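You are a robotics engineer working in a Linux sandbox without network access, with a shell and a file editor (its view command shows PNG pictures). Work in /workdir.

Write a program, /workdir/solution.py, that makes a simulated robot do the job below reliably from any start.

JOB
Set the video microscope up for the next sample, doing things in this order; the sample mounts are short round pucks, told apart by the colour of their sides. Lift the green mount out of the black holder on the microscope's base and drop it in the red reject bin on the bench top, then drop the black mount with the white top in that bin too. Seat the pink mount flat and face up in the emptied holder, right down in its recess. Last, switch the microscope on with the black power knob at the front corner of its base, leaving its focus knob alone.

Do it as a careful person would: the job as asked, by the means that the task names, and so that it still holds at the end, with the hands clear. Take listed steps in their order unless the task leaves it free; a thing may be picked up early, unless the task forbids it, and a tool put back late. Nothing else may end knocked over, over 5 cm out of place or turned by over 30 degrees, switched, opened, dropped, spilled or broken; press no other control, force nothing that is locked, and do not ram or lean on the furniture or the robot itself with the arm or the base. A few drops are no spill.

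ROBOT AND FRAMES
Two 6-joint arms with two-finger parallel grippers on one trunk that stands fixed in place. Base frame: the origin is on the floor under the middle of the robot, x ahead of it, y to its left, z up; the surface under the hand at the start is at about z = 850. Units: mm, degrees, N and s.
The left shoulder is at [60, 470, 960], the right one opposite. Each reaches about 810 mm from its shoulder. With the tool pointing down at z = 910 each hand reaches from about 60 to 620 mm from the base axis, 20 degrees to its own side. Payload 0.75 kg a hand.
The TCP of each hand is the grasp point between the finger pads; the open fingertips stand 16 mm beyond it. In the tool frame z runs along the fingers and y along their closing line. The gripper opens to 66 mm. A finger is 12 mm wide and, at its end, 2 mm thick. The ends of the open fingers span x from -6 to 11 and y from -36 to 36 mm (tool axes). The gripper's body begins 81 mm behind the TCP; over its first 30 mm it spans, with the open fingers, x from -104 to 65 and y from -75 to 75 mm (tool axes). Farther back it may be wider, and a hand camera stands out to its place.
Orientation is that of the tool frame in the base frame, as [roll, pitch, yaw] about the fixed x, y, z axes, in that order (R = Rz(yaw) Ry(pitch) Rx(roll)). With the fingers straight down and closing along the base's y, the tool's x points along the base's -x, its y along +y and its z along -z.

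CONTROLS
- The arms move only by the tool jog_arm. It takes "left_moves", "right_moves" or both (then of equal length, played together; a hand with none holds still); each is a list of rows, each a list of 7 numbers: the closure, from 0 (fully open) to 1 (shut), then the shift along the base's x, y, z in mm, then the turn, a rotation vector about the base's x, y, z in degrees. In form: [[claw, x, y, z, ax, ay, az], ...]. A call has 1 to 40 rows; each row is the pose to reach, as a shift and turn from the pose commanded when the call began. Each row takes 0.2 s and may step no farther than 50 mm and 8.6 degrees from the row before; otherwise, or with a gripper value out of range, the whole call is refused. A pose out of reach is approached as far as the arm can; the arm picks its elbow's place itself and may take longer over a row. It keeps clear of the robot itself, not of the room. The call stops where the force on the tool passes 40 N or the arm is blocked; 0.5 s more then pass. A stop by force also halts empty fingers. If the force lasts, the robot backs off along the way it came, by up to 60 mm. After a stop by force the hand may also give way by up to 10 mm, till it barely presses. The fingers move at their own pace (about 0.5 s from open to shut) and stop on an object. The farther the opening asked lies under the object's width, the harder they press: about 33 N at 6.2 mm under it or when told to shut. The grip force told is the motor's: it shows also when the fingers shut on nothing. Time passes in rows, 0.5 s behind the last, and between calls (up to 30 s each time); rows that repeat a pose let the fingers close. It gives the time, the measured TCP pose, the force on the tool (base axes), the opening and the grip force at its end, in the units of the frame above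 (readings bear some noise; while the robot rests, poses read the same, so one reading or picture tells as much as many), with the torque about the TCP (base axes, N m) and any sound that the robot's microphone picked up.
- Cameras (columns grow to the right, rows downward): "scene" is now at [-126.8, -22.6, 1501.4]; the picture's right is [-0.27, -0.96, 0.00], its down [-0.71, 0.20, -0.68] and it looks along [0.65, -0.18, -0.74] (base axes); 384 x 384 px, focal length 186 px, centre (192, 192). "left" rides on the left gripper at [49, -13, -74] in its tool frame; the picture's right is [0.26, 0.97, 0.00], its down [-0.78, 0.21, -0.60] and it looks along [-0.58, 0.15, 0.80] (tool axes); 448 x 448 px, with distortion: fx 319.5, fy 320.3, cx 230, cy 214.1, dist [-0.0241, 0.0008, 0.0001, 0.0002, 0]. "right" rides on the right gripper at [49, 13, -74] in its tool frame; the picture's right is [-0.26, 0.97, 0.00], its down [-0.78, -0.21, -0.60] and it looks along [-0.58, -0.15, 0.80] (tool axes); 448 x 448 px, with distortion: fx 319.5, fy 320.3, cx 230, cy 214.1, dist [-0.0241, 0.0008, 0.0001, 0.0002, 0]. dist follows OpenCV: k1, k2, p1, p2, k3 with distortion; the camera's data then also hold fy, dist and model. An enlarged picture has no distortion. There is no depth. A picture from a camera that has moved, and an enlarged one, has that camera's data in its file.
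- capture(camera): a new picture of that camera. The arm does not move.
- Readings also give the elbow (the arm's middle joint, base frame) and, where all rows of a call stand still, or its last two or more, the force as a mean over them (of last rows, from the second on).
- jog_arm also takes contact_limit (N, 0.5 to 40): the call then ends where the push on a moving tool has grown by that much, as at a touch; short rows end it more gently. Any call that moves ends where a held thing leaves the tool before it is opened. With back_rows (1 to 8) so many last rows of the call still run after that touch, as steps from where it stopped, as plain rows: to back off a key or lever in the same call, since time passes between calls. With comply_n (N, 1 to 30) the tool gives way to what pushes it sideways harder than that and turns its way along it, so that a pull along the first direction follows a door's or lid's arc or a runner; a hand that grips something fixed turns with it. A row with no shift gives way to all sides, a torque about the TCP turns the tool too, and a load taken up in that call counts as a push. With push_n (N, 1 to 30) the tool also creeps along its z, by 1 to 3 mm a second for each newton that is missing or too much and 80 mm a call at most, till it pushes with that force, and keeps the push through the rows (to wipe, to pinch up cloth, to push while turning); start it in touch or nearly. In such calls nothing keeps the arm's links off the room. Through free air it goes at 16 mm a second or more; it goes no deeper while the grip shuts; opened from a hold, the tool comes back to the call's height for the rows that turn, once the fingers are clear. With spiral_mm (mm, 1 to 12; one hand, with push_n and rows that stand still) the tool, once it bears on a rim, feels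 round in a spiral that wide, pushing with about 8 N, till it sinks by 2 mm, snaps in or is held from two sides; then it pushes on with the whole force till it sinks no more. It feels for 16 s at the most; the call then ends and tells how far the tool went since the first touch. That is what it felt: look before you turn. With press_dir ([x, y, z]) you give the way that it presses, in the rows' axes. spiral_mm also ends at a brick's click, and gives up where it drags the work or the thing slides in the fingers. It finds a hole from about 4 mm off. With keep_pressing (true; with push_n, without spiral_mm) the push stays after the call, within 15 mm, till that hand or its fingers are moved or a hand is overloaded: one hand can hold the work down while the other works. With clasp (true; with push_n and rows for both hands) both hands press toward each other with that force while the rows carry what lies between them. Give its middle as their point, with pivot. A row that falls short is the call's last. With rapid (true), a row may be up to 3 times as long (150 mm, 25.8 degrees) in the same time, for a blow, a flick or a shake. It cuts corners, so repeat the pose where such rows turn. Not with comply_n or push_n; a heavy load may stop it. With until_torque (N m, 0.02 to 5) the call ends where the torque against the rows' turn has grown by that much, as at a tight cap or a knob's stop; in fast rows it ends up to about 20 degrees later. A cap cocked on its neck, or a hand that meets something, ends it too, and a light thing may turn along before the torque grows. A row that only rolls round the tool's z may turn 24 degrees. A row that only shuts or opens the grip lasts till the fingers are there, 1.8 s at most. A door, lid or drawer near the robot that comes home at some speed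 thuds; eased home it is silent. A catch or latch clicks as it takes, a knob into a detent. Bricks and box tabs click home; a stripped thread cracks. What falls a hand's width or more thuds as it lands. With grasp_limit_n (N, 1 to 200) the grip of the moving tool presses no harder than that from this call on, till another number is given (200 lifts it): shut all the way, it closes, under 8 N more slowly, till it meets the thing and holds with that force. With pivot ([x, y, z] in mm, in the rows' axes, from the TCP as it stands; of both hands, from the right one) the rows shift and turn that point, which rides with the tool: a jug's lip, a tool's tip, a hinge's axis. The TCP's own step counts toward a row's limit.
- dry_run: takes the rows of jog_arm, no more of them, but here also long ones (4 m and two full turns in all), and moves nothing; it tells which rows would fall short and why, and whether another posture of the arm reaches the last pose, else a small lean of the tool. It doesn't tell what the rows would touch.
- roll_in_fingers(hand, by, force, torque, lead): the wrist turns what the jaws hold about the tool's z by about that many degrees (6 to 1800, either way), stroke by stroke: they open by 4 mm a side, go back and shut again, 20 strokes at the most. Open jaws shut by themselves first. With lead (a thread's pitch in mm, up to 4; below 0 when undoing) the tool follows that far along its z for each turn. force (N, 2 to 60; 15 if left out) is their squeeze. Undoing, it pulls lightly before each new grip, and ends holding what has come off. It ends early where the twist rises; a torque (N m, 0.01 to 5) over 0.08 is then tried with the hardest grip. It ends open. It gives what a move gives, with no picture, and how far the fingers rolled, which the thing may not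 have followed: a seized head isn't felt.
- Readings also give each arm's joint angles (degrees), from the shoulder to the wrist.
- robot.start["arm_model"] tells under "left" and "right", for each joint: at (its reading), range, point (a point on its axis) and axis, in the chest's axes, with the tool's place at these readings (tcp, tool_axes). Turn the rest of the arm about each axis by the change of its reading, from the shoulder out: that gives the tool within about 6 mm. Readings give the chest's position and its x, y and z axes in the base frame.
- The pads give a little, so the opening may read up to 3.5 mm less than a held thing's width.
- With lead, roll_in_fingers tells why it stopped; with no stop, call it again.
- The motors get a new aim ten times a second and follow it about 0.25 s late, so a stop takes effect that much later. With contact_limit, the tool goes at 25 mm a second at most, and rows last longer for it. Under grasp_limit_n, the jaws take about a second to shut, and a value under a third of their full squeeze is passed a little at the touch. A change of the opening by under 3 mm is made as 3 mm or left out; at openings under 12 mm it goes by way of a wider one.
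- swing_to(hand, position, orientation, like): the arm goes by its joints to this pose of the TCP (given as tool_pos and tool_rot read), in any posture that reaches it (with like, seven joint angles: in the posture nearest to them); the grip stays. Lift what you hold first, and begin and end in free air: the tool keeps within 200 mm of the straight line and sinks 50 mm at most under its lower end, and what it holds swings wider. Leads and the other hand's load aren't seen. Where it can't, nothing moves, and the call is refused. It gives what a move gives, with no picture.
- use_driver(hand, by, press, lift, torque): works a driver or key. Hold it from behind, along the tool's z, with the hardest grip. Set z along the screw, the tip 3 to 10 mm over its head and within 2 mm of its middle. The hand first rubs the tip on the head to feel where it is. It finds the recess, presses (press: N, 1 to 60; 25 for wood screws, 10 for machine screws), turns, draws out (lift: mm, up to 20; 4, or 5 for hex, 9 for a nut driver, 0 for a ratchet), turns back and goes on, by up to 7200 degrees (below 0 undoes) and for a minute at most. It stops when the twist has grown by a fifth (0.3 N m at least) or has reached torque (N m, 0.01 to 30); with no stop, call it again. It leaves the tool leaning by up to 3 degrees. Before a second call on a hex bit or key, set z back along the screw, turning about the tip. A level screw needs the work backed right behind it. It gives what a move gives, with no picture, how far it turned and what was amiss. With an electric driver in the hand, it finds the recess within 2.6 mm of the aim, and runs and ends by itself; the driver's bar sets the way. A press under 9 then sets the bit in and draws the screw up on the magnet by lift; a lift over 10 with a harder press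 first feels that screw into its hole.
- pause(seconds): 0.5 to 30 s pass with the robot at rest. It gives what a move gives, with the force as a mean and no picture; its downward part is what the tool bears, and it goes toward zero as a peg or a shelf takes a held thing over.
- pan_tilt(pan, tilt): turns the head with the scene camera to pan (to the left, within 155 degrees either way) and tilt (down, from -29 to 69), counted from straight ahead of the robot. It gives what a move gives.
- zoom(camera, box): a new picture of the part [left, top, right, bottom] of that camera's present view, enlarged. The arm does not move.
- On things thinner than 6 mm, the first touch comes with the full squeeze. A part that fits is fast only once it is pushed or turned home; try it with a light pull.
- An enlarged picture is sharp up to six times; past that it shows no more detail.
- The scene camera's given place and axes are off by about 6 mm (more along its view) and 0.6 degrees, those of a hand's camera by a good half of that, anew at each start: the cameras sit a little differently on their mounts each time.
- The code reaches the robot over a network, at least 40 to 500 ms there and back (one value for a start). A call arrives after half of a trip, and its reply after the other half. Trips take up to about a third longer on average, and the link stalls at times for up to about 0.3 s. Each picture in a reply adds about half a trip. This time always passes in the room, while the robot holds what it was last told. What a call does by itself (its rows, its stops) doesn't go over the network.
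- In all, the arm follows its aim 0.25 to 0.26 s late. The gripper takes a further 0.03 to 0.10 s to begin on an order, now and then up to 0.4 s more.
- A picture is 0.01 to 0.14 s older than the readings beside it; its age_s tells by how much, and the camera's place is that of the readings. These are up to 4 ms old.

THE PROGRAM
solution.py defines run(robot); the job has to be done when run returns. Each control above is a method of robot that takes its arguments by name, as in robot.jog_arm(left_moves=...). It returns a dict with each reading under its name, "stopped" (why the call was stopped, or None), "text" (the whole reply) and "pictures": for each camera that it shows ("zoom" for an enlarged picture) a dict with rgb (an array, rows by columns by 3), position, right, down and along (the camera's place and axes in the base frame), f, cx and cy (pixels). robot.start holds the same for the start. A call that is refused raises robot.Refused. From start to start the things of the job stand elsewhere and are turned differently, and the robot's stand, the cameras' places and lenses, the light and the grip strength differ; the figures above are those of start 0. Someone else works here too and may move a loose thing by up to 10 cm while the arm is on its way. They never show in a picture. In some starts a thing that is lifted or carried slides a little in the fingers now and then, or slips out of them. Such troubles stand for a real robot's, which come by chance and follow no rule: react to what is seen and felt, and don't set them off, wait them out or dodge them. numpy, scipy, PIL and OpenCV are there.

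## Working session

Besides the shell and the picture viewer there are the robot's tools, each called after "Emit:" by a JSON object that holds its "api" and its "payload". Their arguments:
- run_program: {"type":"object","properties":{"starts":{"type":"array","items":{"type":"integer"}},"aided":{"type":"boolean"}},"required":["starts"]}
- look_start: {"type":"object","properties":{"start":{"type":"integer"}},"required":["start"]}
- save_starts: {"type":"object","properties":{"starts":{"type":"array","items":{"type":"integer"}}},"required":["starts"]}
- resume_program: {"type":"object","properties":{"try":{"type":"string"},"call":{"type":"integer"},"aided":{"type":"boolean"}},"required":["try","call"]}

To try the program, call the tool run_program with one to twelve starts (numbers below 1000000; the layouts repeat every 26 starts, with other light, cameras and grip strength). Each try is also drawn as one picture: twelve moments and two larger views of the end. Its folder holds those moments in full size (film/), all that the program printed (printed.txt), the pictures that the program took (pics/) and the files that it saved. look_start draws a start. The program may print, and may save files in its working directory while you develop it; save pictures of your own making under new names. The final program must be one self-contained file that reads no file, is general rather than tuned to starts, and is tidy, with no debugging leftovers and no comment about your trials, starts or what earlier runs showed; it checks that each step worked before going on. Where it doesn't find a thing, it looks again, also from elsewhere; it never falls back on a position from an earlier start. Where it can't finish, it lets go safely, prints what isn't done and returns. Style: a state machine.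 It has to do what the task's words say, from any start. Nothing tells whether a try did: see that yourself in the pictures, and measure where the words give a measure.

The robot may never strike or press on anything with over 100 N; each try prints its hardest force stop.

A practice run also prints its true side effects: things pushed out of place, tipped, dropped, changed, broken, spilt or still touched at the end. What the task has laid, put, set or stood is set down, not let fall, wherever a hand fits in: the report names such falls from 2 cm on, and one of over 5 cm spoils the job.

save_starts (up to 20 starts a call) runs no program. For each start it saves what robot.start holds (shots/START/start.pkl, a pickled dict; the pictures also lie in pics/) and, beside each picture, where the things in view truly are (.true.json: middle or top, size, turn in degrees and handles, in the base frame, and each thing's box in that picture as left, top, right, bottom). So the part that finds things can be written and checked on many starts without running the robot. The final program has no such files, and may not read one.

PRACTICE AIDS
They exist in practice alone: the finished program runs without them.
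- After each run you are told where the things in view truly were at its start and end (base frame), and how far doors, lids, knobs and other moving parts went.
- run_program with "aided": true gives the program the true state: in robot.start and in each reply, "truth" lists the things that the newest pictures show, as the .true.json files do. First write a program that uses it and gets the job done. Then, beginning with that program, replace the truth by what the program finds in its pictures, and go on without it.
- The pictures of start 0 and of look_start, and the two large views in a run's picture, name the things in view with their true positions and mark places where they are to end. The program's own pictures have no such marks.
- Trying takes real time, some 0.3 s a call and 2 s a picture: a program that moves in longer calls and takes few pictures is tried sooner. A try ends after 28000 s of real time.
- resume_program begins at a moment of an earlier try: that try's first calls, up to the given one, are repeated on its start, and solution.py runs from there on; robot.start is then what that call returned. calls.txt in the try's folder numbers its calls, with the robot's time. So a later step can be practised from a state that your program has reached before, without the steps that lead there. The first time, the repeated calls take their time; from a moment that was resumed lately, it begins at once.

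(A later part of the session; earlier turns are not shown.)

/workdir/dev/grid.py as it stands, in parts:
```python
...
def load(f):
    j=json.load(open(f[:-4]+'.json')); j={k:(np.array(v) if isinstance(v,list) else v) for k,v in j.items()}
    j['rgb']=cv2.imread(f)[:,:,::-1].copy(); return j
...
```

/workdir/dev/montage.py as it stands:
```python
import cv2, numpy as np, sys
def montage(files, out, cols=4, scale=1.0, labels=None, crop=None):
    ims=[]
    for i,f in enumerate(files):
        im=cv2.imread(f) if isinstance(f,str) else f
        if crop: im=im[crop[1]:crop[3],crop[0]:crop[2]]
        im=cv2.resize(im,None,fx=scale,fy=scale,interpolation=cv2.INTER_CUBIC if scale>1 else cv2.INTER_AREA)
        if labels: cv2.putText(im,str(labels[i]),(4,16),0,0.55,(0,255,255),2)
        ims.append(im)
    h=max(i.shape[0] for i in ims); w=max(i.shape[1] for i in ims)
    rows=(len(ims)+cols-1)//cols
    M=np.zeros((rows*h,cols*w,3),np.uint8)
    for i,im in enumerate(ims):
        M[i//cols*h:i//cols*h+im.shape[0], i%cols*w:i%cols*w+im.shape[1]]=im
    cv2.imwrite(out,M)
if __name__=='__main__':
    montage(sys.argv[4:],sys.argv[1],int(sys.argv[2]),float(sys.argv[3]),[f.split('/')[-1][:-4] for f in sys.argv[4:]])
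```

View /workdir/dev/m.png

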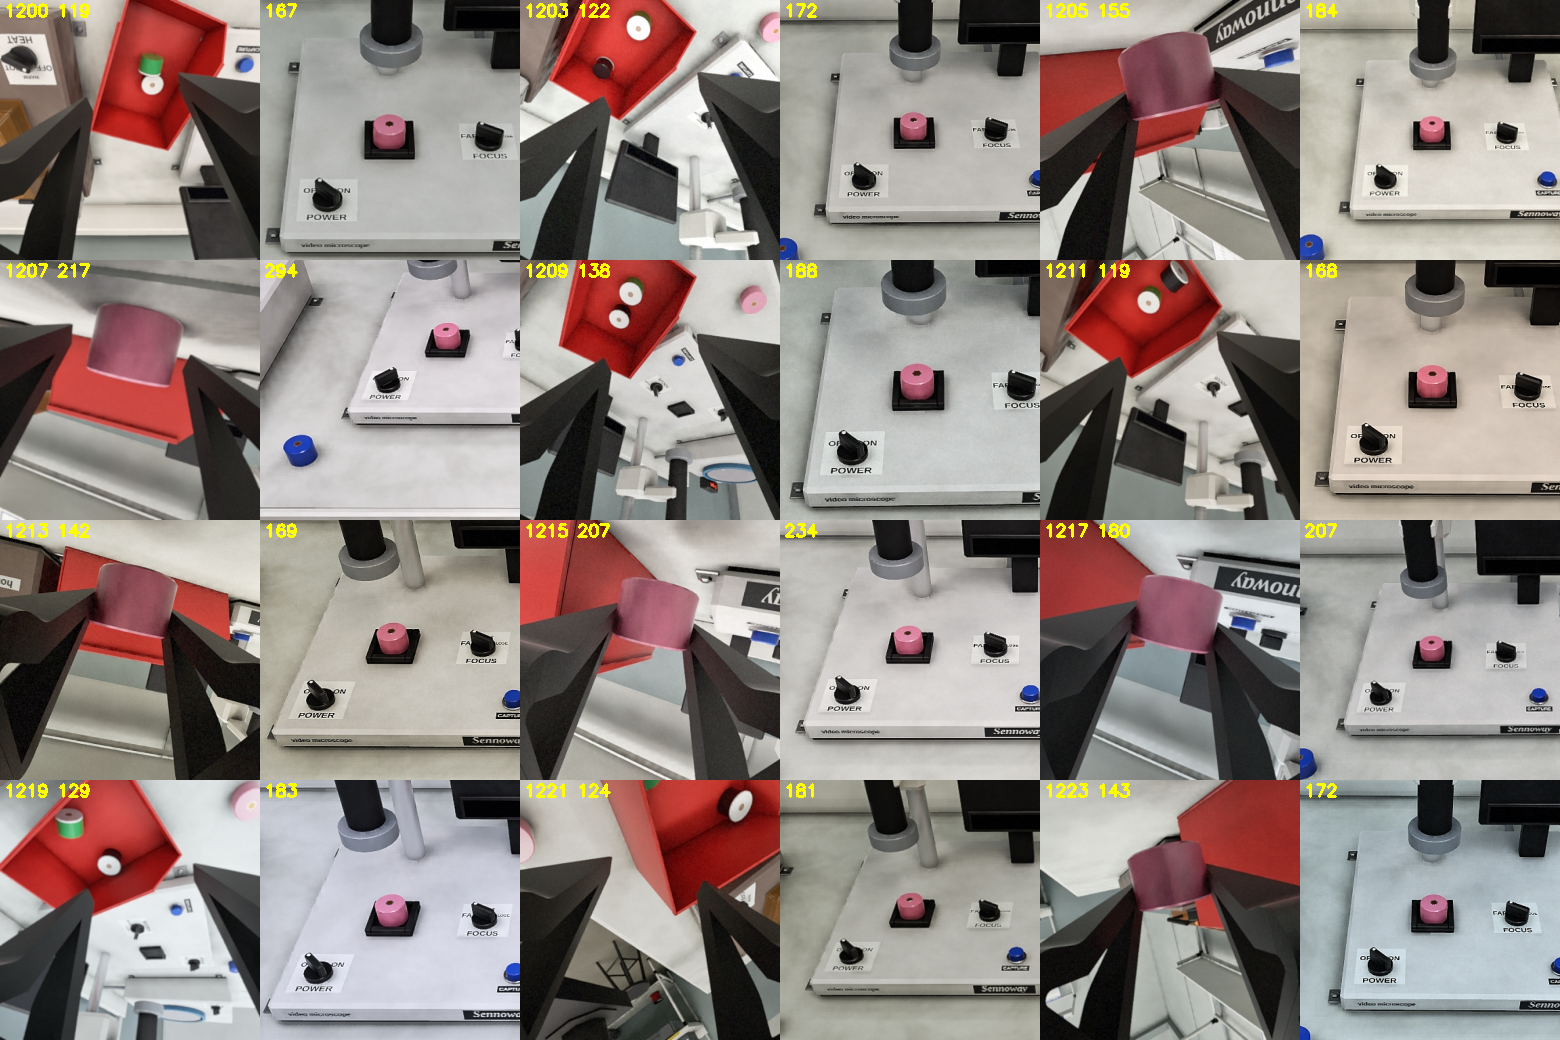

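```bash
cd /workdir/dev; cat src/60_plan.py
```

```text
# ------------------------------------------------------------------------------------------
# Planning: tool poses that the arms reach well, and ways to them that touch nothing
# ------------------------------------------------------------------------------------------

GRIP_POINT = np.array([2.5, 0.0, 6.0])      # where a mount's axis lies between the pads (tool frame)
WIDE, HOLDING = 58.0, 37.0                  # openings of the fingers
HOVER, LIFT = 90.0, 14.0                    # how far from a grip the hand waits, and first lifts
SLANT = 60                                  # the tool's tilt with which the hand fits under the lens
TIPPING = (-40, -30, 50, SLANT)             # tilts of grips from which a mount can be given a quarter turn
UNDER_LENS = 110.0                          # how far from the holder the lens is still in the way
MOST_STRETCH, FULL_STRETCH = 582.0, 600.0   # from shoulder to wrist: as a rule, and in need
LEAST_GAP, TRAVEL_GAP = 5.0, 24.0
OVER_BIN = BIN_HEIGHT + 55                  # how high the middle of a mount is carried over the bin
KNOB_OPENING, KNOB_OVERTURN = 30.0, 6.0
EASY_SOLIDS = ("base", "holder")            # like the bench top, these may be passed more closely


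def tool_axes(azimuth, tilt, side=0.0):
    """The tool leaning by tilt from straight down, its fingers pointing toward azimuth; side leans it
    along the fingers' closing line."""
    return rot_z(azimuth) @ turn((side, 0, 0)) @ rot_y(180 - tilt)


def backed(at, distance):
    return shifted(at, -distance * at[:3, 2])


def lifted(at, height):
    return shifted(at, height * UP)


def grip_pose(mount, azimuth, tilt, side=0.0):
    if mount.lying:
        point = mount.place + 4 * mount.axis
    else:
        point = mount.place + (2.5 + 4 * abs(tilt) / SLANT + abs(side) / 4) * UP
    axes = tool_axes(azimuth, tilt, side)
    return pose(point - axes @ GRIP_POINT, axes)


def put_pose(held, foot, azimuth, face):
    """The tool pose that brings the held mount down to foot, its face turned to face."""
    axis = held.axis
    closing = np.array([0.0, 1.0, 0.0]) - axis[1] * axis
    closing /= norm(closing)
    across = rot_z(azimuth)[:, 1]
    axes = np.column_stack([face, across, np.cross(face, across)]) @ np.array([axis, closing, np.cross(axis, closing)])
    return pose(foot + held.posed(pose(axes=axes) @ held.at).depth * UP - axes @ held.place, axes)


class Option:
    """One way to do something with an arm: what it costs, the tool's pose, and how that was made."""

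    reach = MOST_STRETCH

    def __init__(self, arm, at, cost=0.0, **details):
        self.arm, self.at, self.cost = arm, at, cost
        self.__dict__.update(details)

    def followed_by(self, other, **details):
        return Option(**{**vars(self), **details, "cost": self.cost + other.cost})


def cheapest(options):
    return min(filter(None, options), key=lambda option: option.cost, default=None)


class Planner:
    def __init__(self, bench, arms):
        self.bench, self.arms = bench, arms
        self.hand_shapes = {}

    # Room and reach

    def gap(self, arm, joints, opening, held=None, but=None):
        """How near the arm comes to anything, up to 40 mm."""
        key = arm.side, round(opening / 4)
        if key not in self.hand_shapes:
            self.hand_shapes[key] = hand_points(4 * key[1], arm.housing)
        at = arm.true_pose(joints)
        elbow, wrist, _ = arm.links(joints + arm.error[:6])
        forearm = np.linspace(elbow, wrist, 9)[:, None] + 32 * np.vstack([np.eye(3), -np.eye(3)])
        points = [apply(at, self.hand_shapes[key]), forearm.reshape(-1, 3)]
        if held:
            points.append(apply(at, held.corners[::3]))
        points = np.vstack(points)
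        least = min(40.0, points[:, 2].min() - BENCH_Z + 4)
        for body in filter(None, self.bench.bodies(but) + [self.bench.neighbours]):
            local = body.local(points)
            low, high = local.min(axis=0), local.max(axis=0)
            for solid in body.solids:
                if max((solid.low - high).max(), (low - solid.high).max()) < least:
                    near = local[np.all((local > solid.low - 40) & (local < solid.high + 40), axis=1)]
                    if len(near):
                        least = min(least, solid.distance(near).min() + 4 * (solid.name in EASY_SOLIDS))
        return least

    def strain(self, arm, at, reach=MOST_STRETCH):
        """How awkward a pose is for the arm; None if it is too much so."""
        joints = arm.joints_for(at)
        stretch = np.inf if joints is None else arm.stretch(arm.forward(joints))
        if stretch > reach or joints[4] < 20:
            return None
        return (max(stretch - 520, 0) ** 2 / 900 + max(260 - stretch, 0) / 20 + max(42 - joints[4], 0) ** 2 / 80
                + max(joints[4] - 105, 0) / 5 + (joints[3] / 70) ** 2 + (joints[5] / 90) ** 2)

    def best(self, options, checks, but=None, least=LEAST_GAP):
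        """The option with the least cost, counting strain and nearness at all its checks, each a
        (pose, opening, held mount or None); None if there is no fit one."""
        ranked = []
        for option in options:
            strain = self.strain(option.arm, option.at, option.reach)
            if strain is not None:
                ranked.append((option.cost + strain, option))
        chosen, chosen_cost = None, np.inf
        for bound, option in sorted(ranked, key=lambda pair: pair[0]):
            if bound >= chosen_cost:
                break
            worst_strain, gap = 0.0, np.inf
            for at, opening, held in checks(option):
                strain = self.strain(option.arm, at, option.reach)
                if strain is not None:
                    gap = min(gap, self.gap(option.arm, option.arm.joints_for(at), opening, held, but))
                if strain is None or gap < least:
                    break
                worst_strain = max(worst_strain, strain)
            else:
                cost = option.cost + worst_strain + max(16 - gap, 0) ** 2 / 16
                if cost < chosen_cost:
                    chosen, chosen_cost = option, cost
        if chosen:
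            chosen.cost = chosen_cost
        return chosen

    def way_out(self, at):
        """The poses by which a mount leaves its place: upward, or else out from under the lens."""
        raised = lifted(at, LIFT)
        if norm(self.bench.scope.local(at[:3, 3])[:2]) < UNDER_LENS:
            return [raised, backed(raised, 35), backed(raised, HOVER)]
        return [raised, lifted(backed(raised, 10), 20)]

    def approach(self, option):
        """The checks for taking or leaving a mount."""
        return ([(backed(option.at, distance), option.opening, None) for distance in (0, 10, 22, 36, 55, HOVER)]
                + [(at, HOLDING, None) for at in self.way_out(option.at)])

    # Choices

    def viewpoint(self, arm, point, tilt, distance):
        """A pose well clear of everything from which the hand camera sees the point."""
        options = []
        for aside, short in product(range(-36, 37, 12), range(0, 400, 40)):
            azimuth = bearing(point - arm.shoulder) + aside
            axes = tool_axes(azimuth, tilt)
            place = point - short * rot_z(azimuth)[:, 0] - axes @ (-0.3 * distance, 0, distance)
            options.append(Option(arm, pose(place, axes), short / 40 + (aside / 40) ** 2))
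        return self.best(options, lambda option: [(option.at, arm.opening, arm.held)], least=38)

    def bin_viewpoint(self, arm, points):
        """A pose from which the hand camera sees most of those points in the bin."""
        bin_, options = self.bench.bin, []
        radial = bearing(bin_.place - arm.shoulder)
        forward, across, _ = rot_z(radial).T
        for aside, lean, short, height in product(range(-90, 91, 45), range(-30, 46, 15),
                                                  range(0, 181, 60), (210, 270, 330)):
            axes = turn(-lean * across) @ tool_axes(radial + aside, 0)
            at = pose(bin_.place - short * forward + height * UP - axes @ arm.camera[:3, 3], axes)
            if self.strain(arm, at) is not None:
                seen = arm.posed_view(arm.first_view, at).visible(points, [bin_], 3.0)
                options.append(Option(arm, at, 40 * np.mean(~seen)))
        return self.best(options, lambda option: [(option.at, arm.opening, None)], least=38)

    def best_grip(self, arm, mount, manners, reach=MOST_STRETCH):
        """The best of these manners of gripping the mount, each an (azimuth, tilt, side, opening)."""
        options = [Option(arm, grip_pose(mount, azimuth, tilt, side),
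                          abs(tilt - 15) / 40 + abs(side) / 2 + (WIDE - opening) / 5,
                          azimuth=azimuth, tilt=tilt, side=side, opening=opening, reach=reach, axis=mount.axis)
                   for azimuth, tilt, side, opening in manners]
        return self.best(options, self.approach, self.bench.mounts.get(mount.colour))

    def grips(self, arm, mount, tilts):
        """The best grip with one of those tilts; for a lying mount, the best from each end."""
        if mount.lying:
            choices = [[bearing(mount.axis)], [bearing(mount.axis) + 180]]
        else:
            wide = np.arange(60, 121, 15)
            choices = [bearing(mount.place - arm.shoulder) + np.r_[np.arange(-48, 49, 8), wide, -wide]]
        found = [self.best_grip(arm, mount, product(azimuths, tilts, (0,), (WIDE, 48))) for azimuths in choices]
        return list(filter(None, found))

    def cramped_grip(self, arm, mount):
        """A grip for a mount that is hemmed in or far off: from any side, leaning, with the arm stretched."""
        azimuths = bearing(mount.axis) + np.array([0, 180]) if mount.lying else np.arange(0, 360, 7.5)
        manners = product(azimuths, (-30, -15, -5, 0, 5, 15, 30, 45, SLANT), (0, -9, 9, -14, 14, -18, 18), (52,))
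        return self.best_grip(arm, mount, manners, FULL_STRETCH)

    def regrip(self, grip, mount):
        """The same grip for the mount as it is now seen, or else one close to it; None if it lies otherwise."""
        agreement = grip.axis @ mount.axis
        if (abs(agreement) if mount.colour in TWO_TONED else agreement) < 0.8:
            return None
        azimuth = grip.azimuth + mount.lying * ((bearing(mount.axis) - grip.azimuth + 90) % 180 - 90)
        close = product(azimuth + np.array([0] if mount.lying else [0, -6, 6]), grip.tilt + np.array([0, -3, 3]),
                        {grip.side, 1.15 * grip.side}, (grip.opening,))
        return (self.best_grip(grip.arm, mount, [(azimuth, grip.tilt, grip.side, grip.opening)], grip.reach)
                or self.best_grip(grip.arm, mount, close, grip.reach))

    def put(self, arm, held, foot, face=UP, azimuths=None):
        """How to set the held mount down with its face turned about that way; with None, anyhow on its side."""
        if azimuths is None:
            wide = np.arange(60, 166, 15)
            azimuths = bearing(foot - arm.shoulder) + np.r_[np.arange(-48, 49, 6), wide, -wide]
        options = []
        for azimuth, lean, opening in product(azimuths, (0, -4, 4, -8, 8), (WIDE, 48)):
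            forward, across, _ = rot_z(azimuth).T
            ways = [forward, -forward] if face is None else [w for w in (UP, -UP, forward, -forward) if w @ face > 0.9]
            options += [Option(arm, put_pose(held, foot, azimuth, turn(lean * across) @ way),
                               (WIDE - opening) / 5 + abs(lean), azimuth=azimuth, opening=opening) for way in ways]
        return self.best(options, self.approach, self.bench.mounts.get(held.colour))

    def drop(self, arm, held):
        """Where to let go in or over the bin."""
        options = []
        radial = bearing(self.bench.bin.place - arm.shoulder)
        axes = [tool_axes(radial + azimuth, tilt) for azimuth, tilt in
                [*product(range(-90, 91, 30), (0,)), *product((-40, -20, 0, 20, 40), (20, 40, 55, 70))]]
        for x, y, height in product((-60, -35, -10, 15, 40), (-26, 0, 26), (62, 90, 115, 140)):
            place = apply(self.bench.bin.at, (x, y, height))
            cost = height / 30 + ((x + 10) / 50) ** 2 + (y / 24) ** 2
            cost += sum(max(48 - norm(other[:2] - (x, y)), 0) / 8 for other in self.bench.pile)
            poses = [pose(place - turned @ held.place, turned) for turned in axes]
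            options += [Option(arm, at, cost, height=height) for at in poses if arm.stretch(at) < MOST_STRETCH + 20]

        def checks(option):
            heights = np.linspace(0, OVER_BIN - option.height, 3)
            return [(lifted(option.at, height), 50, held) for height in heights]

        return self.best(options, checks, self.bench.mounts.get(held.colour), least=11)

    def level_like(self, arm, at):
        """A pose that has the held mount where that pose has it, but as level as it is now."""
        place, options = apply(at, arm.held.place), []
        for aside in range(-90, 91, 15):
            axes = rot_z(aside) @ arm.at[:3, :3]
            level = pose(place - axes @ arm.held.place, axes)
            options.append(Option(arm, level, norm(step_between(level, at)[3:]) / 20))
        return self.best(options, lambda option: [(option.at, arm.opening, arm.held)], least=TRAVEL_GAP)

    def knob_turn(self, arm):
        """The tool's poses from gripping the power knob's bar to past its on mark."""
        knob, scope = self.bench.knob, self.bench.scope
        start, end = wrapped(knob.yaw - scope.yaw), KNOB_ON - KNOB_OVERTURN
        angles = np.linspace(start, end, 13)
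        point, radial = knob.place + (BAR_TOP - 4.5) * UP, bearing(knob.place - arm.shoulder)
        options = []
        for lean, toward, along, flip in product((0, 10, 18, 26, 34), (-24, -12, 0, 12, 24), (1.0, 0.5, 0.0), (0, 180)):
            poses, sideways = [], 0.0
            for angle in angles:
                direction = radial + toward + along * (angle - (KNOB_OFF + KNOB_ON) / 2)
                leaning = turn(-lean * rot_z(direction)[:, 1])
                fingers = leaning @ -UP
                closing = rot_z(scope.yaw + angle + flip)[:, 1]
                closing = closing - UP * (closing @ fingers) / fingers[2]
                closing /= norm(closing)
                axes = np.column_stack([np.cross(closing, fingers), closing, fingers])
                poses.append(pose(point - axes @ (3.0, 0, 10.0), axes))
                sideways = max(sideways, abs(closing[2]))
            path = [arm.joints_for(at) for at in poses]
            if is_smooth(path):
                options.append(Option(arm, poses[0], lean / 30 + 10 * sideways + (1 - along), poses=poses))

        def checks(option):
            return ([(at, KNOB_OPENING, None) for at in option.poses[::3]]
                    + [(lifted(option.poses[k], height), KNOB_OPENING, None) for k in (0, -1) for height in (25, 50)])

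        return self.best(options, checks, knob)

    # Routes: which arm takes a mount how, and whether it has to be set down on the way

    def direct(self, mount, goal):
        """The best grip from which an arm can bring the mount to its goal, or None."""
        if goal == "holder" and mount.axis[2] < 0.9:
            return None
        routes = []
        for arm in self.arms:
            for grip in self.grips(arm, mount, (SLANT,) if goal == "holder" else self.tilts_for(mount)):
                held = mount.posed(inverse(grip.at) @ mount.at)
                if onward := self.seat(arm, held) if goal == "holder" else self.drop(arm, held):
                    routes.append(grip.followed_by(onward, goal=goal))
        return cheapest(routes)

    def seat(self, arm, held, azimuths=None):
        return self.put(arm, held, self.bench.spot(0, 0, RECESS_FLOOR), azimuths=azimuths)

    def tilts_for(self, mount):
        if self.bench.in_holder(mount.place):
            return (SLANT - 5, SLANT, SLANT + 5)
        return (-15, 0, 15, 30, 45, SLANT) if mount.lying else (0, 15, 30, 45, SLANT)

    def move(self, mount, tilts, spots, faces, onward=None):
        """The best grip from which the mount can be set down at one of the spots with one of the faces.
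        onward, if given, has to find a way on from there."""
        grips = [grip for arm, tilt in product(self.arms, tilts) for grip in self.grips(arm, mount, (tilt,))]
        if not grips and tilts is not TIPPING:
            grips = [grip for arm in self.arms if (grip := self.cramped_grip(arm, mount))]
        routes = []
        for spot, face in product(spots, faces):
            ways = []
            for grip in grips:
                held = mount.posed(inverse(grip.at) @ mount.at)
                if put := self.put(grip.arm, held, spot, face):
                    there = self.bench.rested(held.posed(put.at @ held.at))
                    ways.append(grip.followed_by(put, goal="bench", spot=spot, face=face, there=there))
            if (way := cheapest(ways)) and not onward:
                routes.append(way)
            elif way and (further := onward(way.there)):
                routes.append(way.followed_by(further))
            if len(routes) >= 4:
                break
        return cheapest(routes)

    def relay(self, mount, goal, spots):
        """A route that sets the mount down at one of the spots, from where it can be taken on. A mount for
        the holder is turned toward face up on the way: from face down onto its side, then round until its
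        face is toward the robot, and then upright."""
        finish = partial(self.direct, goal=goal)
        as_it_is, tilts = [None if mount.lying else np.sign(mount.axis[2]) * UP], self.tilts_for(mount)
        if goal != "holder" or mount.axis[2] > 0.9:
            return self.move(mount, tilts, spots, as_it_is, finish)

        def stand_up(there):
            return self.move(there, TIPPING, [there.place - there.depth * UP], [UP], finish)

        toward_robot = [rot_z(angle)[:, 0] for angle in (180, 135, -135)]
        if mount.lying:
            return (self.move(mount, TIPPING, spots, [UP], finish)
                    or self.move(mount, tilts, spots, toward_robot, stand_up))
        return self.move(mount, TIPPING, spots, [None]) or self.move(mount, tilts, spots, as_it_is)

    # Ways

    def way(self, arm, goal):
        """Legs of joint angles from where the arm is to the goal, as low as is safe; None if none."""
        start, end = arm.at, arm.joints_for(goal)
        if end is None:
            return None
        gap = partial(self.gap, arm, opening=arm.opening, held=arm.held)
        ends = [(start[:3, 3], gap(arm.joints)), (goal[:3, 3], gap(end))]

        def leg(a, b, straight):
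            if straight:
                path = arm.line(a, b)
            else:
                first, last = arm.joints if a is start else arm.joints_for(a), arm.joints_for(b)
                if first is None or last is None:
                    return None
                path = list(np.linspace(first, last, int(np.abs(last - first).max() / 1.5) + 2)[1:])
            for joints in path or []:
                place = arm.true_pose(joints)[:3, 3]
                needed = min(TRAVEL_GAP, *(there - 1.5 + 0.2 * norm(place - point) for point, there in ends))
                if gap(joints) < needed or (straight and joints[4] < 18):
                    return None
            return path

        def legs(*poses):
            found = []
            for a, b in zip(poses, poses[1:]):
                if norm(step_between(a, b)) > 0.5:
                    found.append(leg(a, b, True) or leg(a, b, False))
                    if found[-1] is None:
                        return None
            return found

        def raised(at, z, drawn):
            inward = -drawn * rot_z(bearing(at[:3, 3] - arm.shoulder))[:, 0]
            return shifted(at, inward + UP * max(z - at[2, 3], 0))

        if (found := legs(start, goal)) is not None:
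            return found
        lowest = min(start[2, 3], goal[2, 3])
        detours = list(product((25, 50, 80, 120, 170, 230), (0, 50, 110)))
        if arm.held:        # it stays over the bench where it can
            detours.sort(key=lambda detour: detour[1])
        for rise, drawn in detours:
            if found := legs(start, raised(start, lowest + rise, drawn), raised(goal, lowest + rise, drawn), goal):
                return found
        return None
```

```bash
cd /workdir/dev; cat > t60.py <<'P'
# montage from the final program's own pictures: the last two downward hand pictures with much red and empty fingers; last scene zoom with pink
import cv2,glob,sys,json,numpy as np
from montage import montage
ims=[];lab=[]
def bright(im): return (np.clip(im/255.,0,1)**.7*255).astype(np.uint8)
for d in sorted(glob.glob(f'/workdir/runs/{sys.argv[1]}_*'),key=lambda d:int(d.split('start')[1])):
    fs=sorted(glob.glob(d+'/pics/*.png'))
    hand=[f for f in fs if f[-8:] in('left.png','ight.png') and '/000_' not in f]
    def red(f):
        im=cv2.imread(f).astype(float); b,g,r=im[...,0],im[...,1],im[...,2]
        return ((r>1.8*g+10)&(r>1.8*b+10)&(b<1.25*g+6)).mean()
    def high(f):
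        j=json.load(open(f[:-4]+'.json')); return j['position'][2]>1040 and j['along'][2]<-.5
    reds=[f for f in hand if high(f) and red(f)>0.04]
    for f in reds[-int(sys.argv[2]):]:
        ims.append(cv2.resize(bright(cv2.imread(f)),(260,260),interpolation=cv2.INTER_AREA)); lab.append(d.split('start')[1]+' '+f.split('/')[-1][:3])
montage(ims,'m.png',6,labels=lab)
P
python3 t60.py 026 2
```

```text
(no output)
```

View /workdir/dev/m.png

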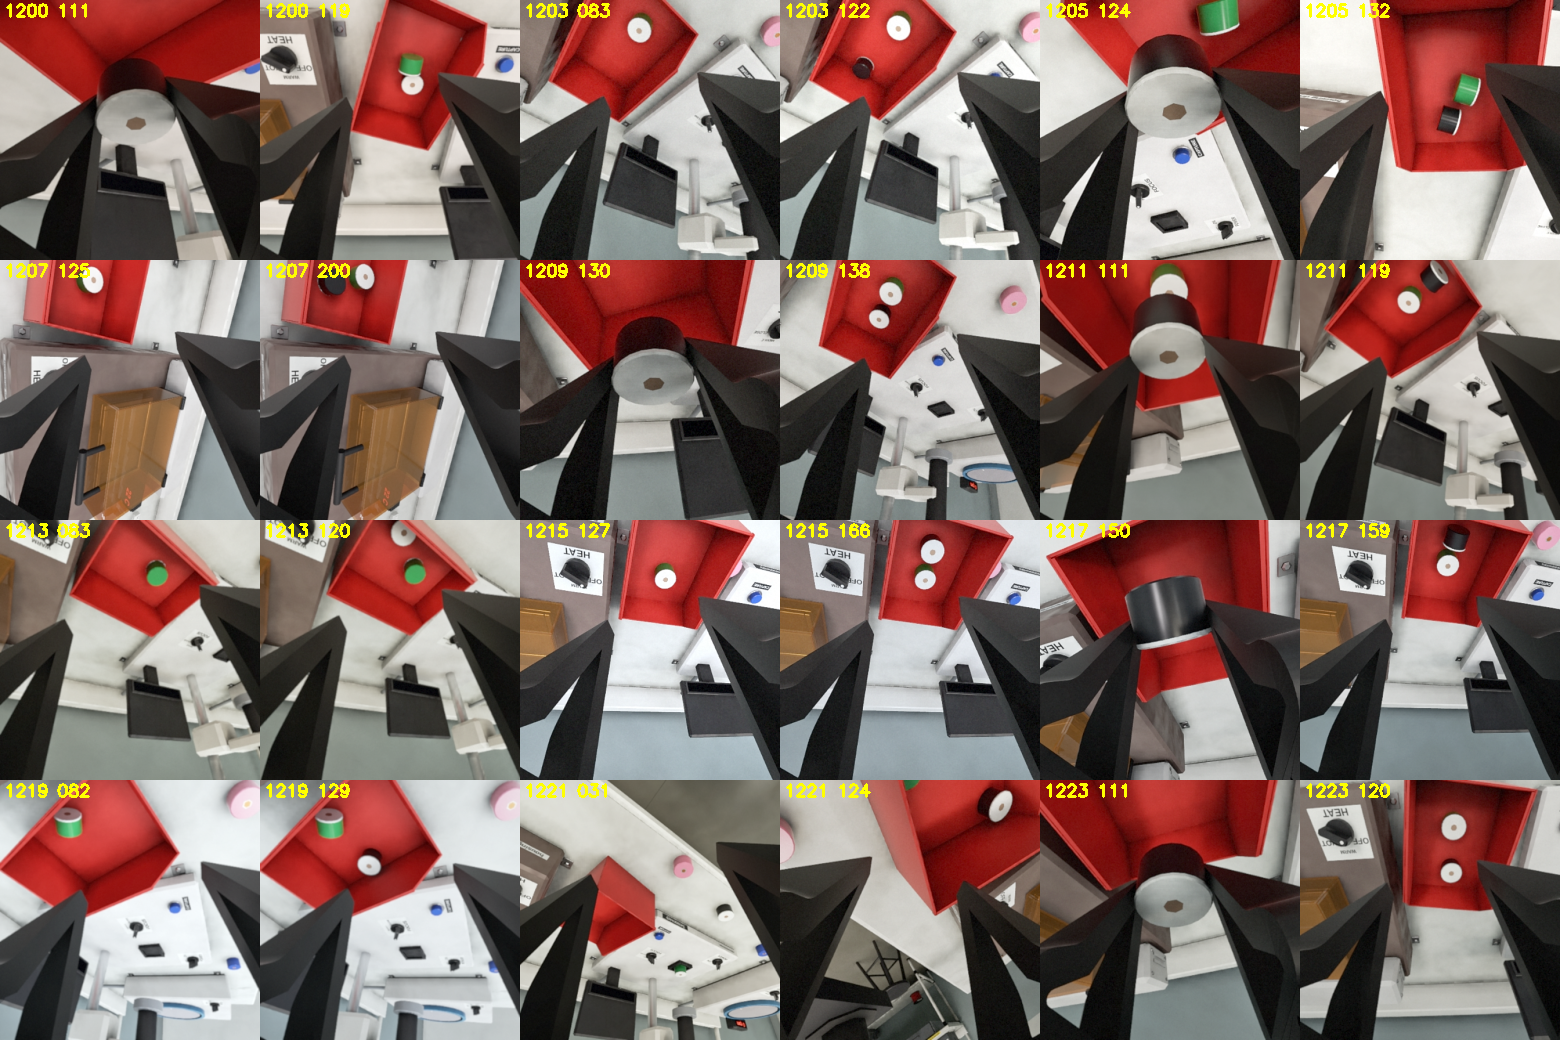

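```bash
cd /workdir/dev; cat build.sh; ./build.sh dbg; cat src/30_vision.py
```

```text
#!/bin/bash
cd /workdir/dev
python3 - "$@" <<'P'
import glob,sys
parts=[open(f).read().strip('\n') for f in sorted(glob.glob('src/[0-9]*.py'))]
text=parts[0]+'\n\n'+'\n\n\n'.join(parts[1:])+'\n'
for a in sys.argv[1:]: text+='\n\n'+open(a+'.py').read()
open('/workdir/solution.py','w').write(text)
compile(text,'solution.py','exec')
P
# ------------------------------------------------------------------------------------------
# Seeing: colour tests, and fitting the outlines of solids to a picture
# ------------------------------------------------------------------------------------------

def has_colour(colour, rgb, loosely=False):
    """Tests white-balanced pixels (the bench is about 1) for a colour; loosely allows for gloss and shade."""
    r, g, b = rgb[..., 0], rgb[..., 1], rgb[..., 2]
    most, least = np.maximum(np.maximum(r, g), b), np.minimum(np.minimum(r, g), b)
    if colour == "black":
        return (most < (0.56 if loosely else 0.33)) & (most - least < 0.07 + 0.02 * loosely)
    if colour == "white":
        return (least > (0.5 if loosely else 0.72)) & (most - least < 0.14)
    if colour == "green":
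        if loosely:
            return (g > 1.15 * r + 0.015) & (g > 1.06 * b + 0.01)
        return (g > 1.35 * r + 0.03) & (g > 1.15 * b + 0.02)
    if colour == "pink":
        if loosely:
            return (r > 1.1 * g + 0.02) & (b > g + 0.07 * (r - g)) & (b < r) & (r > 0.12)
        return (r > 1.17 * g + 0.02) & (b > g + 0.12 * (r - g) + 0.008) & (b < r) & (r > 0.2)
    if colour == "red":
        return (r > (1.25 if loosely else 1.5) * g + 0.04) & (np.abs(g - b) < 0.12 * (r - g) + 0.015) & (r > 0.13)
    if colour == "blue":
        return (b > (1.3 if loosely else 1.7) * r + 0.05) & (b > (1.3 if loosely else 1.6) * g + 0.03)
    raise ValueError(colour)


class View(Body):
    """A picture with its camera; at is the camera's pose (right, down, along)."""

    def __init__(self, picture):
        axes = np.column_stack([picture["right"], picture["down"], picture["along"]])
        super().__init__([], pose(picture["position"], Rotation.from_matrix(axes).as_matrix()))
        self.focal = np.array([picture["f"], picture.get("fy", picture["f"])], float)
        self.centre = np.array([picture["cx"], picture["cy"]], float) - 0.5
        self.dist = np.array(picture.get("dist", np.zeros(5)), float)
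        rgb = np.asarray(picture["rgb"], np.float32)
        self.size = np.array(rgb.shape[1::-1])
        sample = rgb[::3, ::3].reshape(-1, 3)
        low, high = np.percentile(sample.min(axis=1), [86, 97])
        bright = sample[(sample.min(axis=1) >= low) & (sample.min(axis=1) <= high)]
        self.rgb = rgb / np.maximum(np.median(bright, axis=0), 1)
        self.riders = []        # bodies that move with the camera, posed in its frame
        self.anchored = False   # whether its pose has been fitted to the microscope
        self.held_score = 0.0   # how well it shows the mount in the fingers

    def riding(self):
        return [Body(rider.solids, self.at @ rider.at) for rider in self.riders]

    def to_pixels(self, flat):
        k1, k2, p1, p2, k3 = self.dist
        x, y = flat[..., 0], flat[..., 1]
        rr = np.minimum(x * x + y * y, 4.0)
        radial = 1 + rr * (k1 + rr * (k2 + rr * k3))
        bent = np.stack([x * radial + 2 * p1 * x * y + p2 * (rr + 2 * x * x),
                         y * radial + 2 * p2 * x * y + p1 * (rr + 2 * y * y)], axis=-1)
        return bent * self.focal + self.centre

    def project(self, points):
        local = self.local(points)
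        return self.to_pixels(local[..., :2] / np.maximum(local[..., 2:], 1.0))

    def shows(self, points, border=0):
        pixels = self.project(points)
        return np.all((pixels >= border) & (pixels <= self.size - 1 - border), axis=-1)

    def visible(self, points, bodies, margin=0.0):
        """Which of the points are in the picture with none of the bodies, grown by margin, before them."""
        seen = self.shows(points, border=2) & (self.local(points)[:, 2] > 1)
        for body in bodies + self.riding():
            for piece in body.solids:
                seen &= piece.entry(body.local(self.place), (points - self.place) @ body.at[:3, :3], margin) >= 1
        return seen

    def ray(self, pixels):
        pixels = np.asarray(pixels, float)
        flat = (pixels - self.centre) / self.focal
        for _ in range(4):
            flat = flat + (pixels - self.to_pixels(flat)) / self.focal
        direction = np.concatenate([flat, np.ones_like(flat[..., :1])], axis=-1) @ self.at[:3, :3].T
        return direction / np.linalg.norm(direction, axis=-1, keepdims=True)

    def on_level(self, pixel, z):
        """Where the ray through the pixel meets the height z; None if it never does."""
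        direction = self.ray(pixel)
        length = (z - self.place[2]) / direction[2] if abs(direction[2]) > 1e-3 else -1
        return self.place + length * direction if length > 0 else None

    def scale(self, point):
        """Pixels per mm at that point."""
        return self.focal[0] / max(float((point - self.place) @ self.at[:3, 2]), 1.0)

    def colours_at(self, pixels):
        pixels = np.asarray(pixels, np.float32)
        return cv2.remap(self.rgb, pixels[..., 0], pixels[..., 1], cv2.INTER_LINEAR,
                         borderMode=cv2.BORDER_REPLICATE)

    def patches(self, colour, least_area):
        """The connected patches of that colour, largest first, as arrays of pixels."""
        mask = has_colour(colour, cv2.GaussianBlur(self.rgb, (0, 0), 0.8)).astype(np.uint8)
        for rider in self.riding():
            for solid in rider.solids:
                hull = cv2.convexHull(self.project(apply(rider.at, solid.corners)).astype(np.int32))
                cv2.fillConvexPoly(mask, hull, 0)
                cv2.polylines(mask, [hull], True, 0, 8)
        mask = cv2.morphologyEx(mask, cv2.MORPH_OPEN, np.ones((3, 3), np.uint8))
        count, labels, stats, _ = cv2.connectedComponentsWithStats(mask)
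        large = [i for i in range(1, count) if stats[i, cv2.CC_STAT_AREA] >= least_area]
        found = [np.argwhere(labels == i)[:, ::-1].astype(float) for i in large]
        return sorted(found, key=len, reverse=True)

    def outline(self, body, solid, bodies):
        """Points (base frame) along the visible outline of a solid, with outward picture normals."""
        corners = apply(body.at, solid.corners)
        local = self.local(corners)
        nothing = np.zeros((0, 3)), np.zeros((0, 2))
        if local[:, 2].min() < 8:
            return nothing
        flat = local[:, :2] / local[:, 2:] * self.focal[0]
        ring = cv2.convexHull(flat.astype(np.float32), returnPoints=False).ravel()
        start, end = ring, np.roll(ring, -1)
        sides = flat[end] - flat[start]
        lengths = np.linalg.norm(sides, axis=1) + 1e-9
        ends = np.cumsum(lengths)
        gap = max(np.clip(ends[-1] / 60, 2.5, 6.0), ends[-1] / 500)
        along = np.arange(gap / 2, ends[-1], gap)
        side = np.searchsorted(ends, along)
        part = 1 - (ends[side] - along) / lengths[side]
        near, far = local[start[side], 2], local[end[side], 2]
        part = part * near / (part * near + (1 - part) * far)
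        points = corners[start[side]] + part[:, None] * (corners[end[side]] - corners[start[side]])
        normals = np.column_stack([sides[side, 1], -sides[side, 0]]) / lengths[side, None]
        keep = self.shows(points, border=4)
        beside = points + (normals @ self.at[:3, :2].T) * near[:, None] * 2.5 / self.focal[0]
        for other, margin in [(b, -0.3) for b in bodies] + [(b, 1.5) for b in self.riding()]:
            eye = other.local(self.place)
            rays, past = (points - self.place) @ other.at[:3, :3], (beside - self.place) @ other.at[:3, :3]
            for piece in other.solids:
                if piece is not solid and keep.any():
                    keep[keep] = piece.entry(eye, rays[keep], margin) >= 1
                    if piece.colour == solid.colour:
                        keep[keep] = np.isinf(piece.entry(eye, past[keep]))
        return points[keep], normals[keep]

    def render(self, body, bodies):
        """A grid of pixels over the body's place in the picture: the pixels, the colour of the
        foremost solid at each, where that is the body, and where the body is, hidden or not."""
        corners = np.clip(self.project(body.corners), -self.size, 2 * self.size)
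        low, high = corners.min(axis=0), corners.max(axis=0)
        grid = np.linspace(low - 0.15 * (high - low), high + 0.15 * (high - low), 44)
        pixels = np.stack(np.meshgrid(grid[:, 0], grid[:, 1]), axis=-1).reshape(-1, 2)
        rays = self.ray(pixels)
        nearest, front = np.full(len(rays), np.inf), np.full(len(rays), "", "U8")
        covered, own = np.zeros(len(rays), bool), np.zeros(len(rays), bool)
        others = [(b, 0.0) for b in bodies if b is not body] + [(b, 1.0) for b in self.riding()]
        for other, margin in [(body, 0.0)] + others:
            for piece in other.solids:
                depth = piece.entry(other.local(self.place), rays @ other.at[:3, :3], margin)
                first = depth < nearest
                nearest[first], own[first] = depth[first], other is body
                front[first] = piece.colour or ("black" if margin else "")
                covered |= first & (other is body)
        return pixels, front, own, covered

    def likeness(self, body, bodies):
        """How well the picture shows the body where it is posed, from 1 down, and which share of
        the body is in sight."""
        pixels, front, own, covered = self.render(body, bodies)
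        colours = self.colours_at(pixels[None])[0]
        inside = np.all((pixels >= 0) & (pixels <= self.size - 1), axis=1)
        main, seen = body.solids[0].colour, own & inside
        spill = (inside & ~own & (front != main) & has_colour(main, colours)).sum()
        scores = []
        for colour in set(front[seen]):
            part = seen & (front == colour)
            if colour == main or part.sum() > 0.2 * seen.sum():
                scores.append((part & has_colour(colour, colours, loosely=True)).sum()
                              / (part.sum() + spill * (colour == main)))
        return min(scores, default=0.0) * (main in front[seen]), seen.sum() / max(covered.sum(), 1)

    def centre_on(self, body, bodies, patch):
        """Slides the body on its level until its main colour lies on the patch."""
        for _ in range(2):
            pixels, front, own, _ = self.render(body, bodies)
            shown = own & (front == body.solids[0].colour) & np.all((pixels >= 0) & (pixels < self.size), axis=1)
            if shown.any():
                pixel = self.project(body.place) + patch.mean(axis=0) - pixels[shown].mean(axis=0)
                place = self.on_level(pixel, body.place[2])
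                if place is not None:
                    body.at = pose(place, body.at[:3, :3])

    def turned_onto(self, body, span=9.0):
        """The camera's pose, turned by up to span so that the body's outline fits the picture best."""
        tilts, rolls = np.linspace(-span, span, 25), np.linspace(-span, span, 7)
        turns = Rotation.from_rotvec(box(tilts, tilts, rolls), degrees=True).as_matrix()
        scores = np.zeros(len(turns))
        for solid in body.solids:
            points, normals = self.outline(body, solid, [body]) if solid.colour else ([], [])
            if len(points):
                mask = cv2.GaussianBlur(has_colour(solid.colour, self.rgb).astype(np.float32), (0, 0), 1.5)
                local = self.local(points[::2]) @ turns
                pixels = self.to_pixels(local[..., :2] / np.maximum(local[..., 2:], 1.0))
                inner, outer = (cv2.remap(mask, (pixels + side * normals[::2]).astype(np.float32), None,
                                          cv2.INTER_NEAREST, borderMode=cv2.BORDER_REPLICATE) for side in (-3, 3))
                scores += (inner - outer).sum(axis=1) / np.sqrt(len(points))
        return self.at @ pose(axes=turns[scores.argmax()])

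    def find_edges(self, points, normals, solid, reach):
        """Along each normal, the step out of the solid's colour: (found, pixels)."""
        pixels, colour = self.project(points), solid.colour
        fringe = int(2 * solid.gloss * self.scale(points.mean(axis=0)))
        offsets = np.arange(-reach - 4 - fringe / 2, reach + 4.25, 0.5)
        lines = pixels[:, None] + offsets[None, :, None] * normals[:, None]
        aside = normals[:, None, ::-1] * (1, -1)
        profile = sum(self.colours_at(lines + side * aside) for side in (-1, 0, 1)) / 3

        def at(values, step):
            return values[:, 8 + fringe + step:len(offsets) - 8 + step]

        inner, outer = (sum(at(profile, side * k) for k in (5, 6, 7)) / 3 for side in (-1, 1))
        deep = sum(at(profile, -k - fringe) for k in (5, 6, 7)) / 3
        contrast = np.linalg.norm(outer - inner, axis=2)
        before, slope, after = (np.linalg.norm(at(profile, k + 2) - at(profile, k - 2), axis=2) for k in (-1, 0, 1))
        steps = (slope >= before) & (slope > after) & (slope > 0.4 * contrast) & (contrast > (0.1 if fringe else 0.2))
        steps &= has_colour(colour, deep, loosely=True)
        if colour == "white":
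            steps &= outer.sum(axis=2) < inner.sum(axis=2)
        elif colour == "black":
            steps &= (outer.sum(axis=2) > 1.5 * deep.sum(axis=2)) & ~has_colour(colour, outer)
        else:
            steps &= ~has_colour(colour, outer)
        steps &= np.all((at(lines, 0) > 3) & (at(lines, 0) < self.size - 4), axis=2)
        offsets = at(offsets[None], 0)[0]
        merit = slope / (1 + np.square(offsets / reach)) if solid.gloss else reach + 1 - np.abs(offsets)
        chosen = np.arange(len(points)), np.where(steps, merit, -1).argmax(axis=1)
        before, slope, after = before[chosen], slope[chosen], after[chosen]
        peak = np.clip(0.25 * (after - before) / (2 * slope - before - after + 1e-6), -0.25, 0.25)
        return steps[chosen], pixels + (offsets[chosen[1]] + peak)[:, None] * normals

    def fit(self, shown, bodies, free, reaches, begin_at=None):
        """Moves what is in free (body or view: covariance of its pose) until the coloured solids of
        the bodies in shown have their outlines on the picture's edges. bodies may hide them."""
        order = list(free)
        priors = [body.at.copy() for body in order]
        bodies = bodies + [body for body in shown if body not in bodies]
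        if begin_at is not None:
            self.at = begin_at
        belief = np.zeros((6 * len(order),) * 2)
        for i, body in enumerate(order):
            belief[6 * i:6 * i + 6, 6 * i:6 * i + 6] = np.linalg.inv(free[body])
        for reach in reaches:
            edges, expected = [], 0
            for body in shown:
                for solid in body.solids:
                    if solid.colour:
                        points, normals = self.outline(body, solid, bodies)
                        if len(points):
                            found, pixels = self.find_edges(points, normals, solid, reach)
                            edges.append((body, body.local(points[found]), normals[found], pixels[found]))
                            expected += len(points)
            for _ in range(4):
                information, hits = belief.copy(), 0
                pull = belief @ np.concatenate([step_between(b.at, p) for b, p in zip(order, priors)])
                for body, local, normals, pixels in edges:
                    points = apply(body.at, local)
                    miss = np.sum((pixels - self.project(points)) * normals, axis=1)
                    seen = self.local(points)
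                    slope = np.column_stack([normals, -np.sum(normals * seen[:, :2], axis=1) / seen[:, 2]])
                    slope = (slope * self.focal[0] / seen[:, 2:]) @ self.at[:3, :3].T
                    jacobian = np.zeros((len(points), len(pull)))
                    for i, other in enumerate(order):
                        if other is body or other is self:
                            lever = np.radians(np.cross(points - other.place, slope))
                            sign = -1 if other is self else 1
                            jacobian[:, 6 * i:6 * i + 6] = sign * np.hstack([slope, lever])
                    weight = 0.5 / (1 + np.square(miss / (0.4 * reach))) ** 2
                    information += jacobian.T @ (jacobian * weight[:, None])
                    pull += jacobian.T @ (weight * miss)
                    hits += np.sum(np.abs(miss) < 1.0 + 0.35 * self.scale(body.place))
                step = np.linalg.solve(information, pull)
                for i, body in enumerate(order):
                    body.at = nudged(body.at, step[6 * i:6 * i + 6])
        remaining = np.linalg.inv(information)
        steps = np.concatenate([step_between(b.at, p) for b, p in zip(order, priors)])
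        return Match(hits, expected, np.sqrt(steps @ belief @ steps),
                     {body: remaining[6 * i:6 * i + 6, 6 * i:6 * i + 6] for i, body in enumerate(order)})


class Match:
    """What a fit found: how many outline points lie on edges and how many were expected; how many
    standard deviations it moved things; and the covariances that remain."""

    def __init__(self, hits, expected, surprise, doubts):
        self.hits, self.expected, self.surprise, self.doubts = hits, expected, surprise, doubts
        self.share = hits / max(expected, 12)
```

Emit:
{"api": "run_program", "payload": {"starts": [1207]}}

```text
start 1207: the program ran to its end; ended at 519 s after 275 calls; force stops 0; side effects: none; picture: runs/027_start1207/film.png
truly, at the start (base frame, mm): rough mount middle [740.0, 230.0, 904.0], turned 0.0 degrees; rough mount middle [522.0, 179.0, 863.0], turned -83.0 degrees; polished mount middle [477.0, -68.0, 863.0], turned -111.0 degrees; video microscope stage top [740.0, 230.0, 891.0], turned -90.0 degrees; video microscope power switch middle [640.0, 300.0, 896.0], turned to 0.0 degrees (shut 0.0, open 90.0); polished mount middle [530.0, 400.0, 863.0], turned 0.0 degrees; housing dryer heat dial middle [620.0, -265.0, 951.0], turned to 0.0 degrees (shut 0.0, open 120.0)
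truly, at the end (base frame, mm): polished mount middle [738.0, 229.0, 904.0], turned -80.0 degrees; video microscope stage top [740.0, 230.0, 891.0], turned -90.0 degrees; video microscope power switch middle [640.0, 300.0, 896.0], turned to 90.0 degrees (shut 0.0, open 90.0); polisher speed dial middle [605.0, 555.0, 951.0], turned to 0.0 degrees (shut 0.0, open 120.0); polished mount middle [530.0, 400.0, 863.0], turned 0.0 degrees
truly, parts that move: video microscope power switch turns from 0 (shut) to 90 (open) degrees: 0 at the start, 0 to 90 on the way, 90 at the end; housing dryer heat dial turns from 0 (shut) to 120 (open) degrees: 0 at the start, 0 to 0 on the way, 0 at the end; polisher speed dial turns from 0 (shut) to 120 (open) degrees: 0 at the start, 0 to 0 on the way, 0 at the end; video microscope capture button slides from 0 (shut) to 5 (open) mm: -0 at the start, -0 to -0 on the way, -0 at the end; video microscope focus dial turns from 0 (shut) to 120 (open) degrees: 0 at the start, 0 to 0 on the way, 0 at the end; micrograph bench left drawer slides from 0 (shut) to 340 (open) mm: 0 at the start, 0 to 0 on the way, 0 at the end; housing dryer lid turns from 0 (shut) to 85 (open) degrees: -0 at the start, -0 to -0 on the way, -0 at the end; polisher wheel turns from 0 (shut) to 360 (open) degrees: 0 at the start, 0 to 0 on the way, 0 at the end
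PICK: the black mount is no longer there
SWITCH_ON: the power knob stands at another angle than was thought
SWITCH_ON: the power knob stands at another angle than was thought
The job is done.
```

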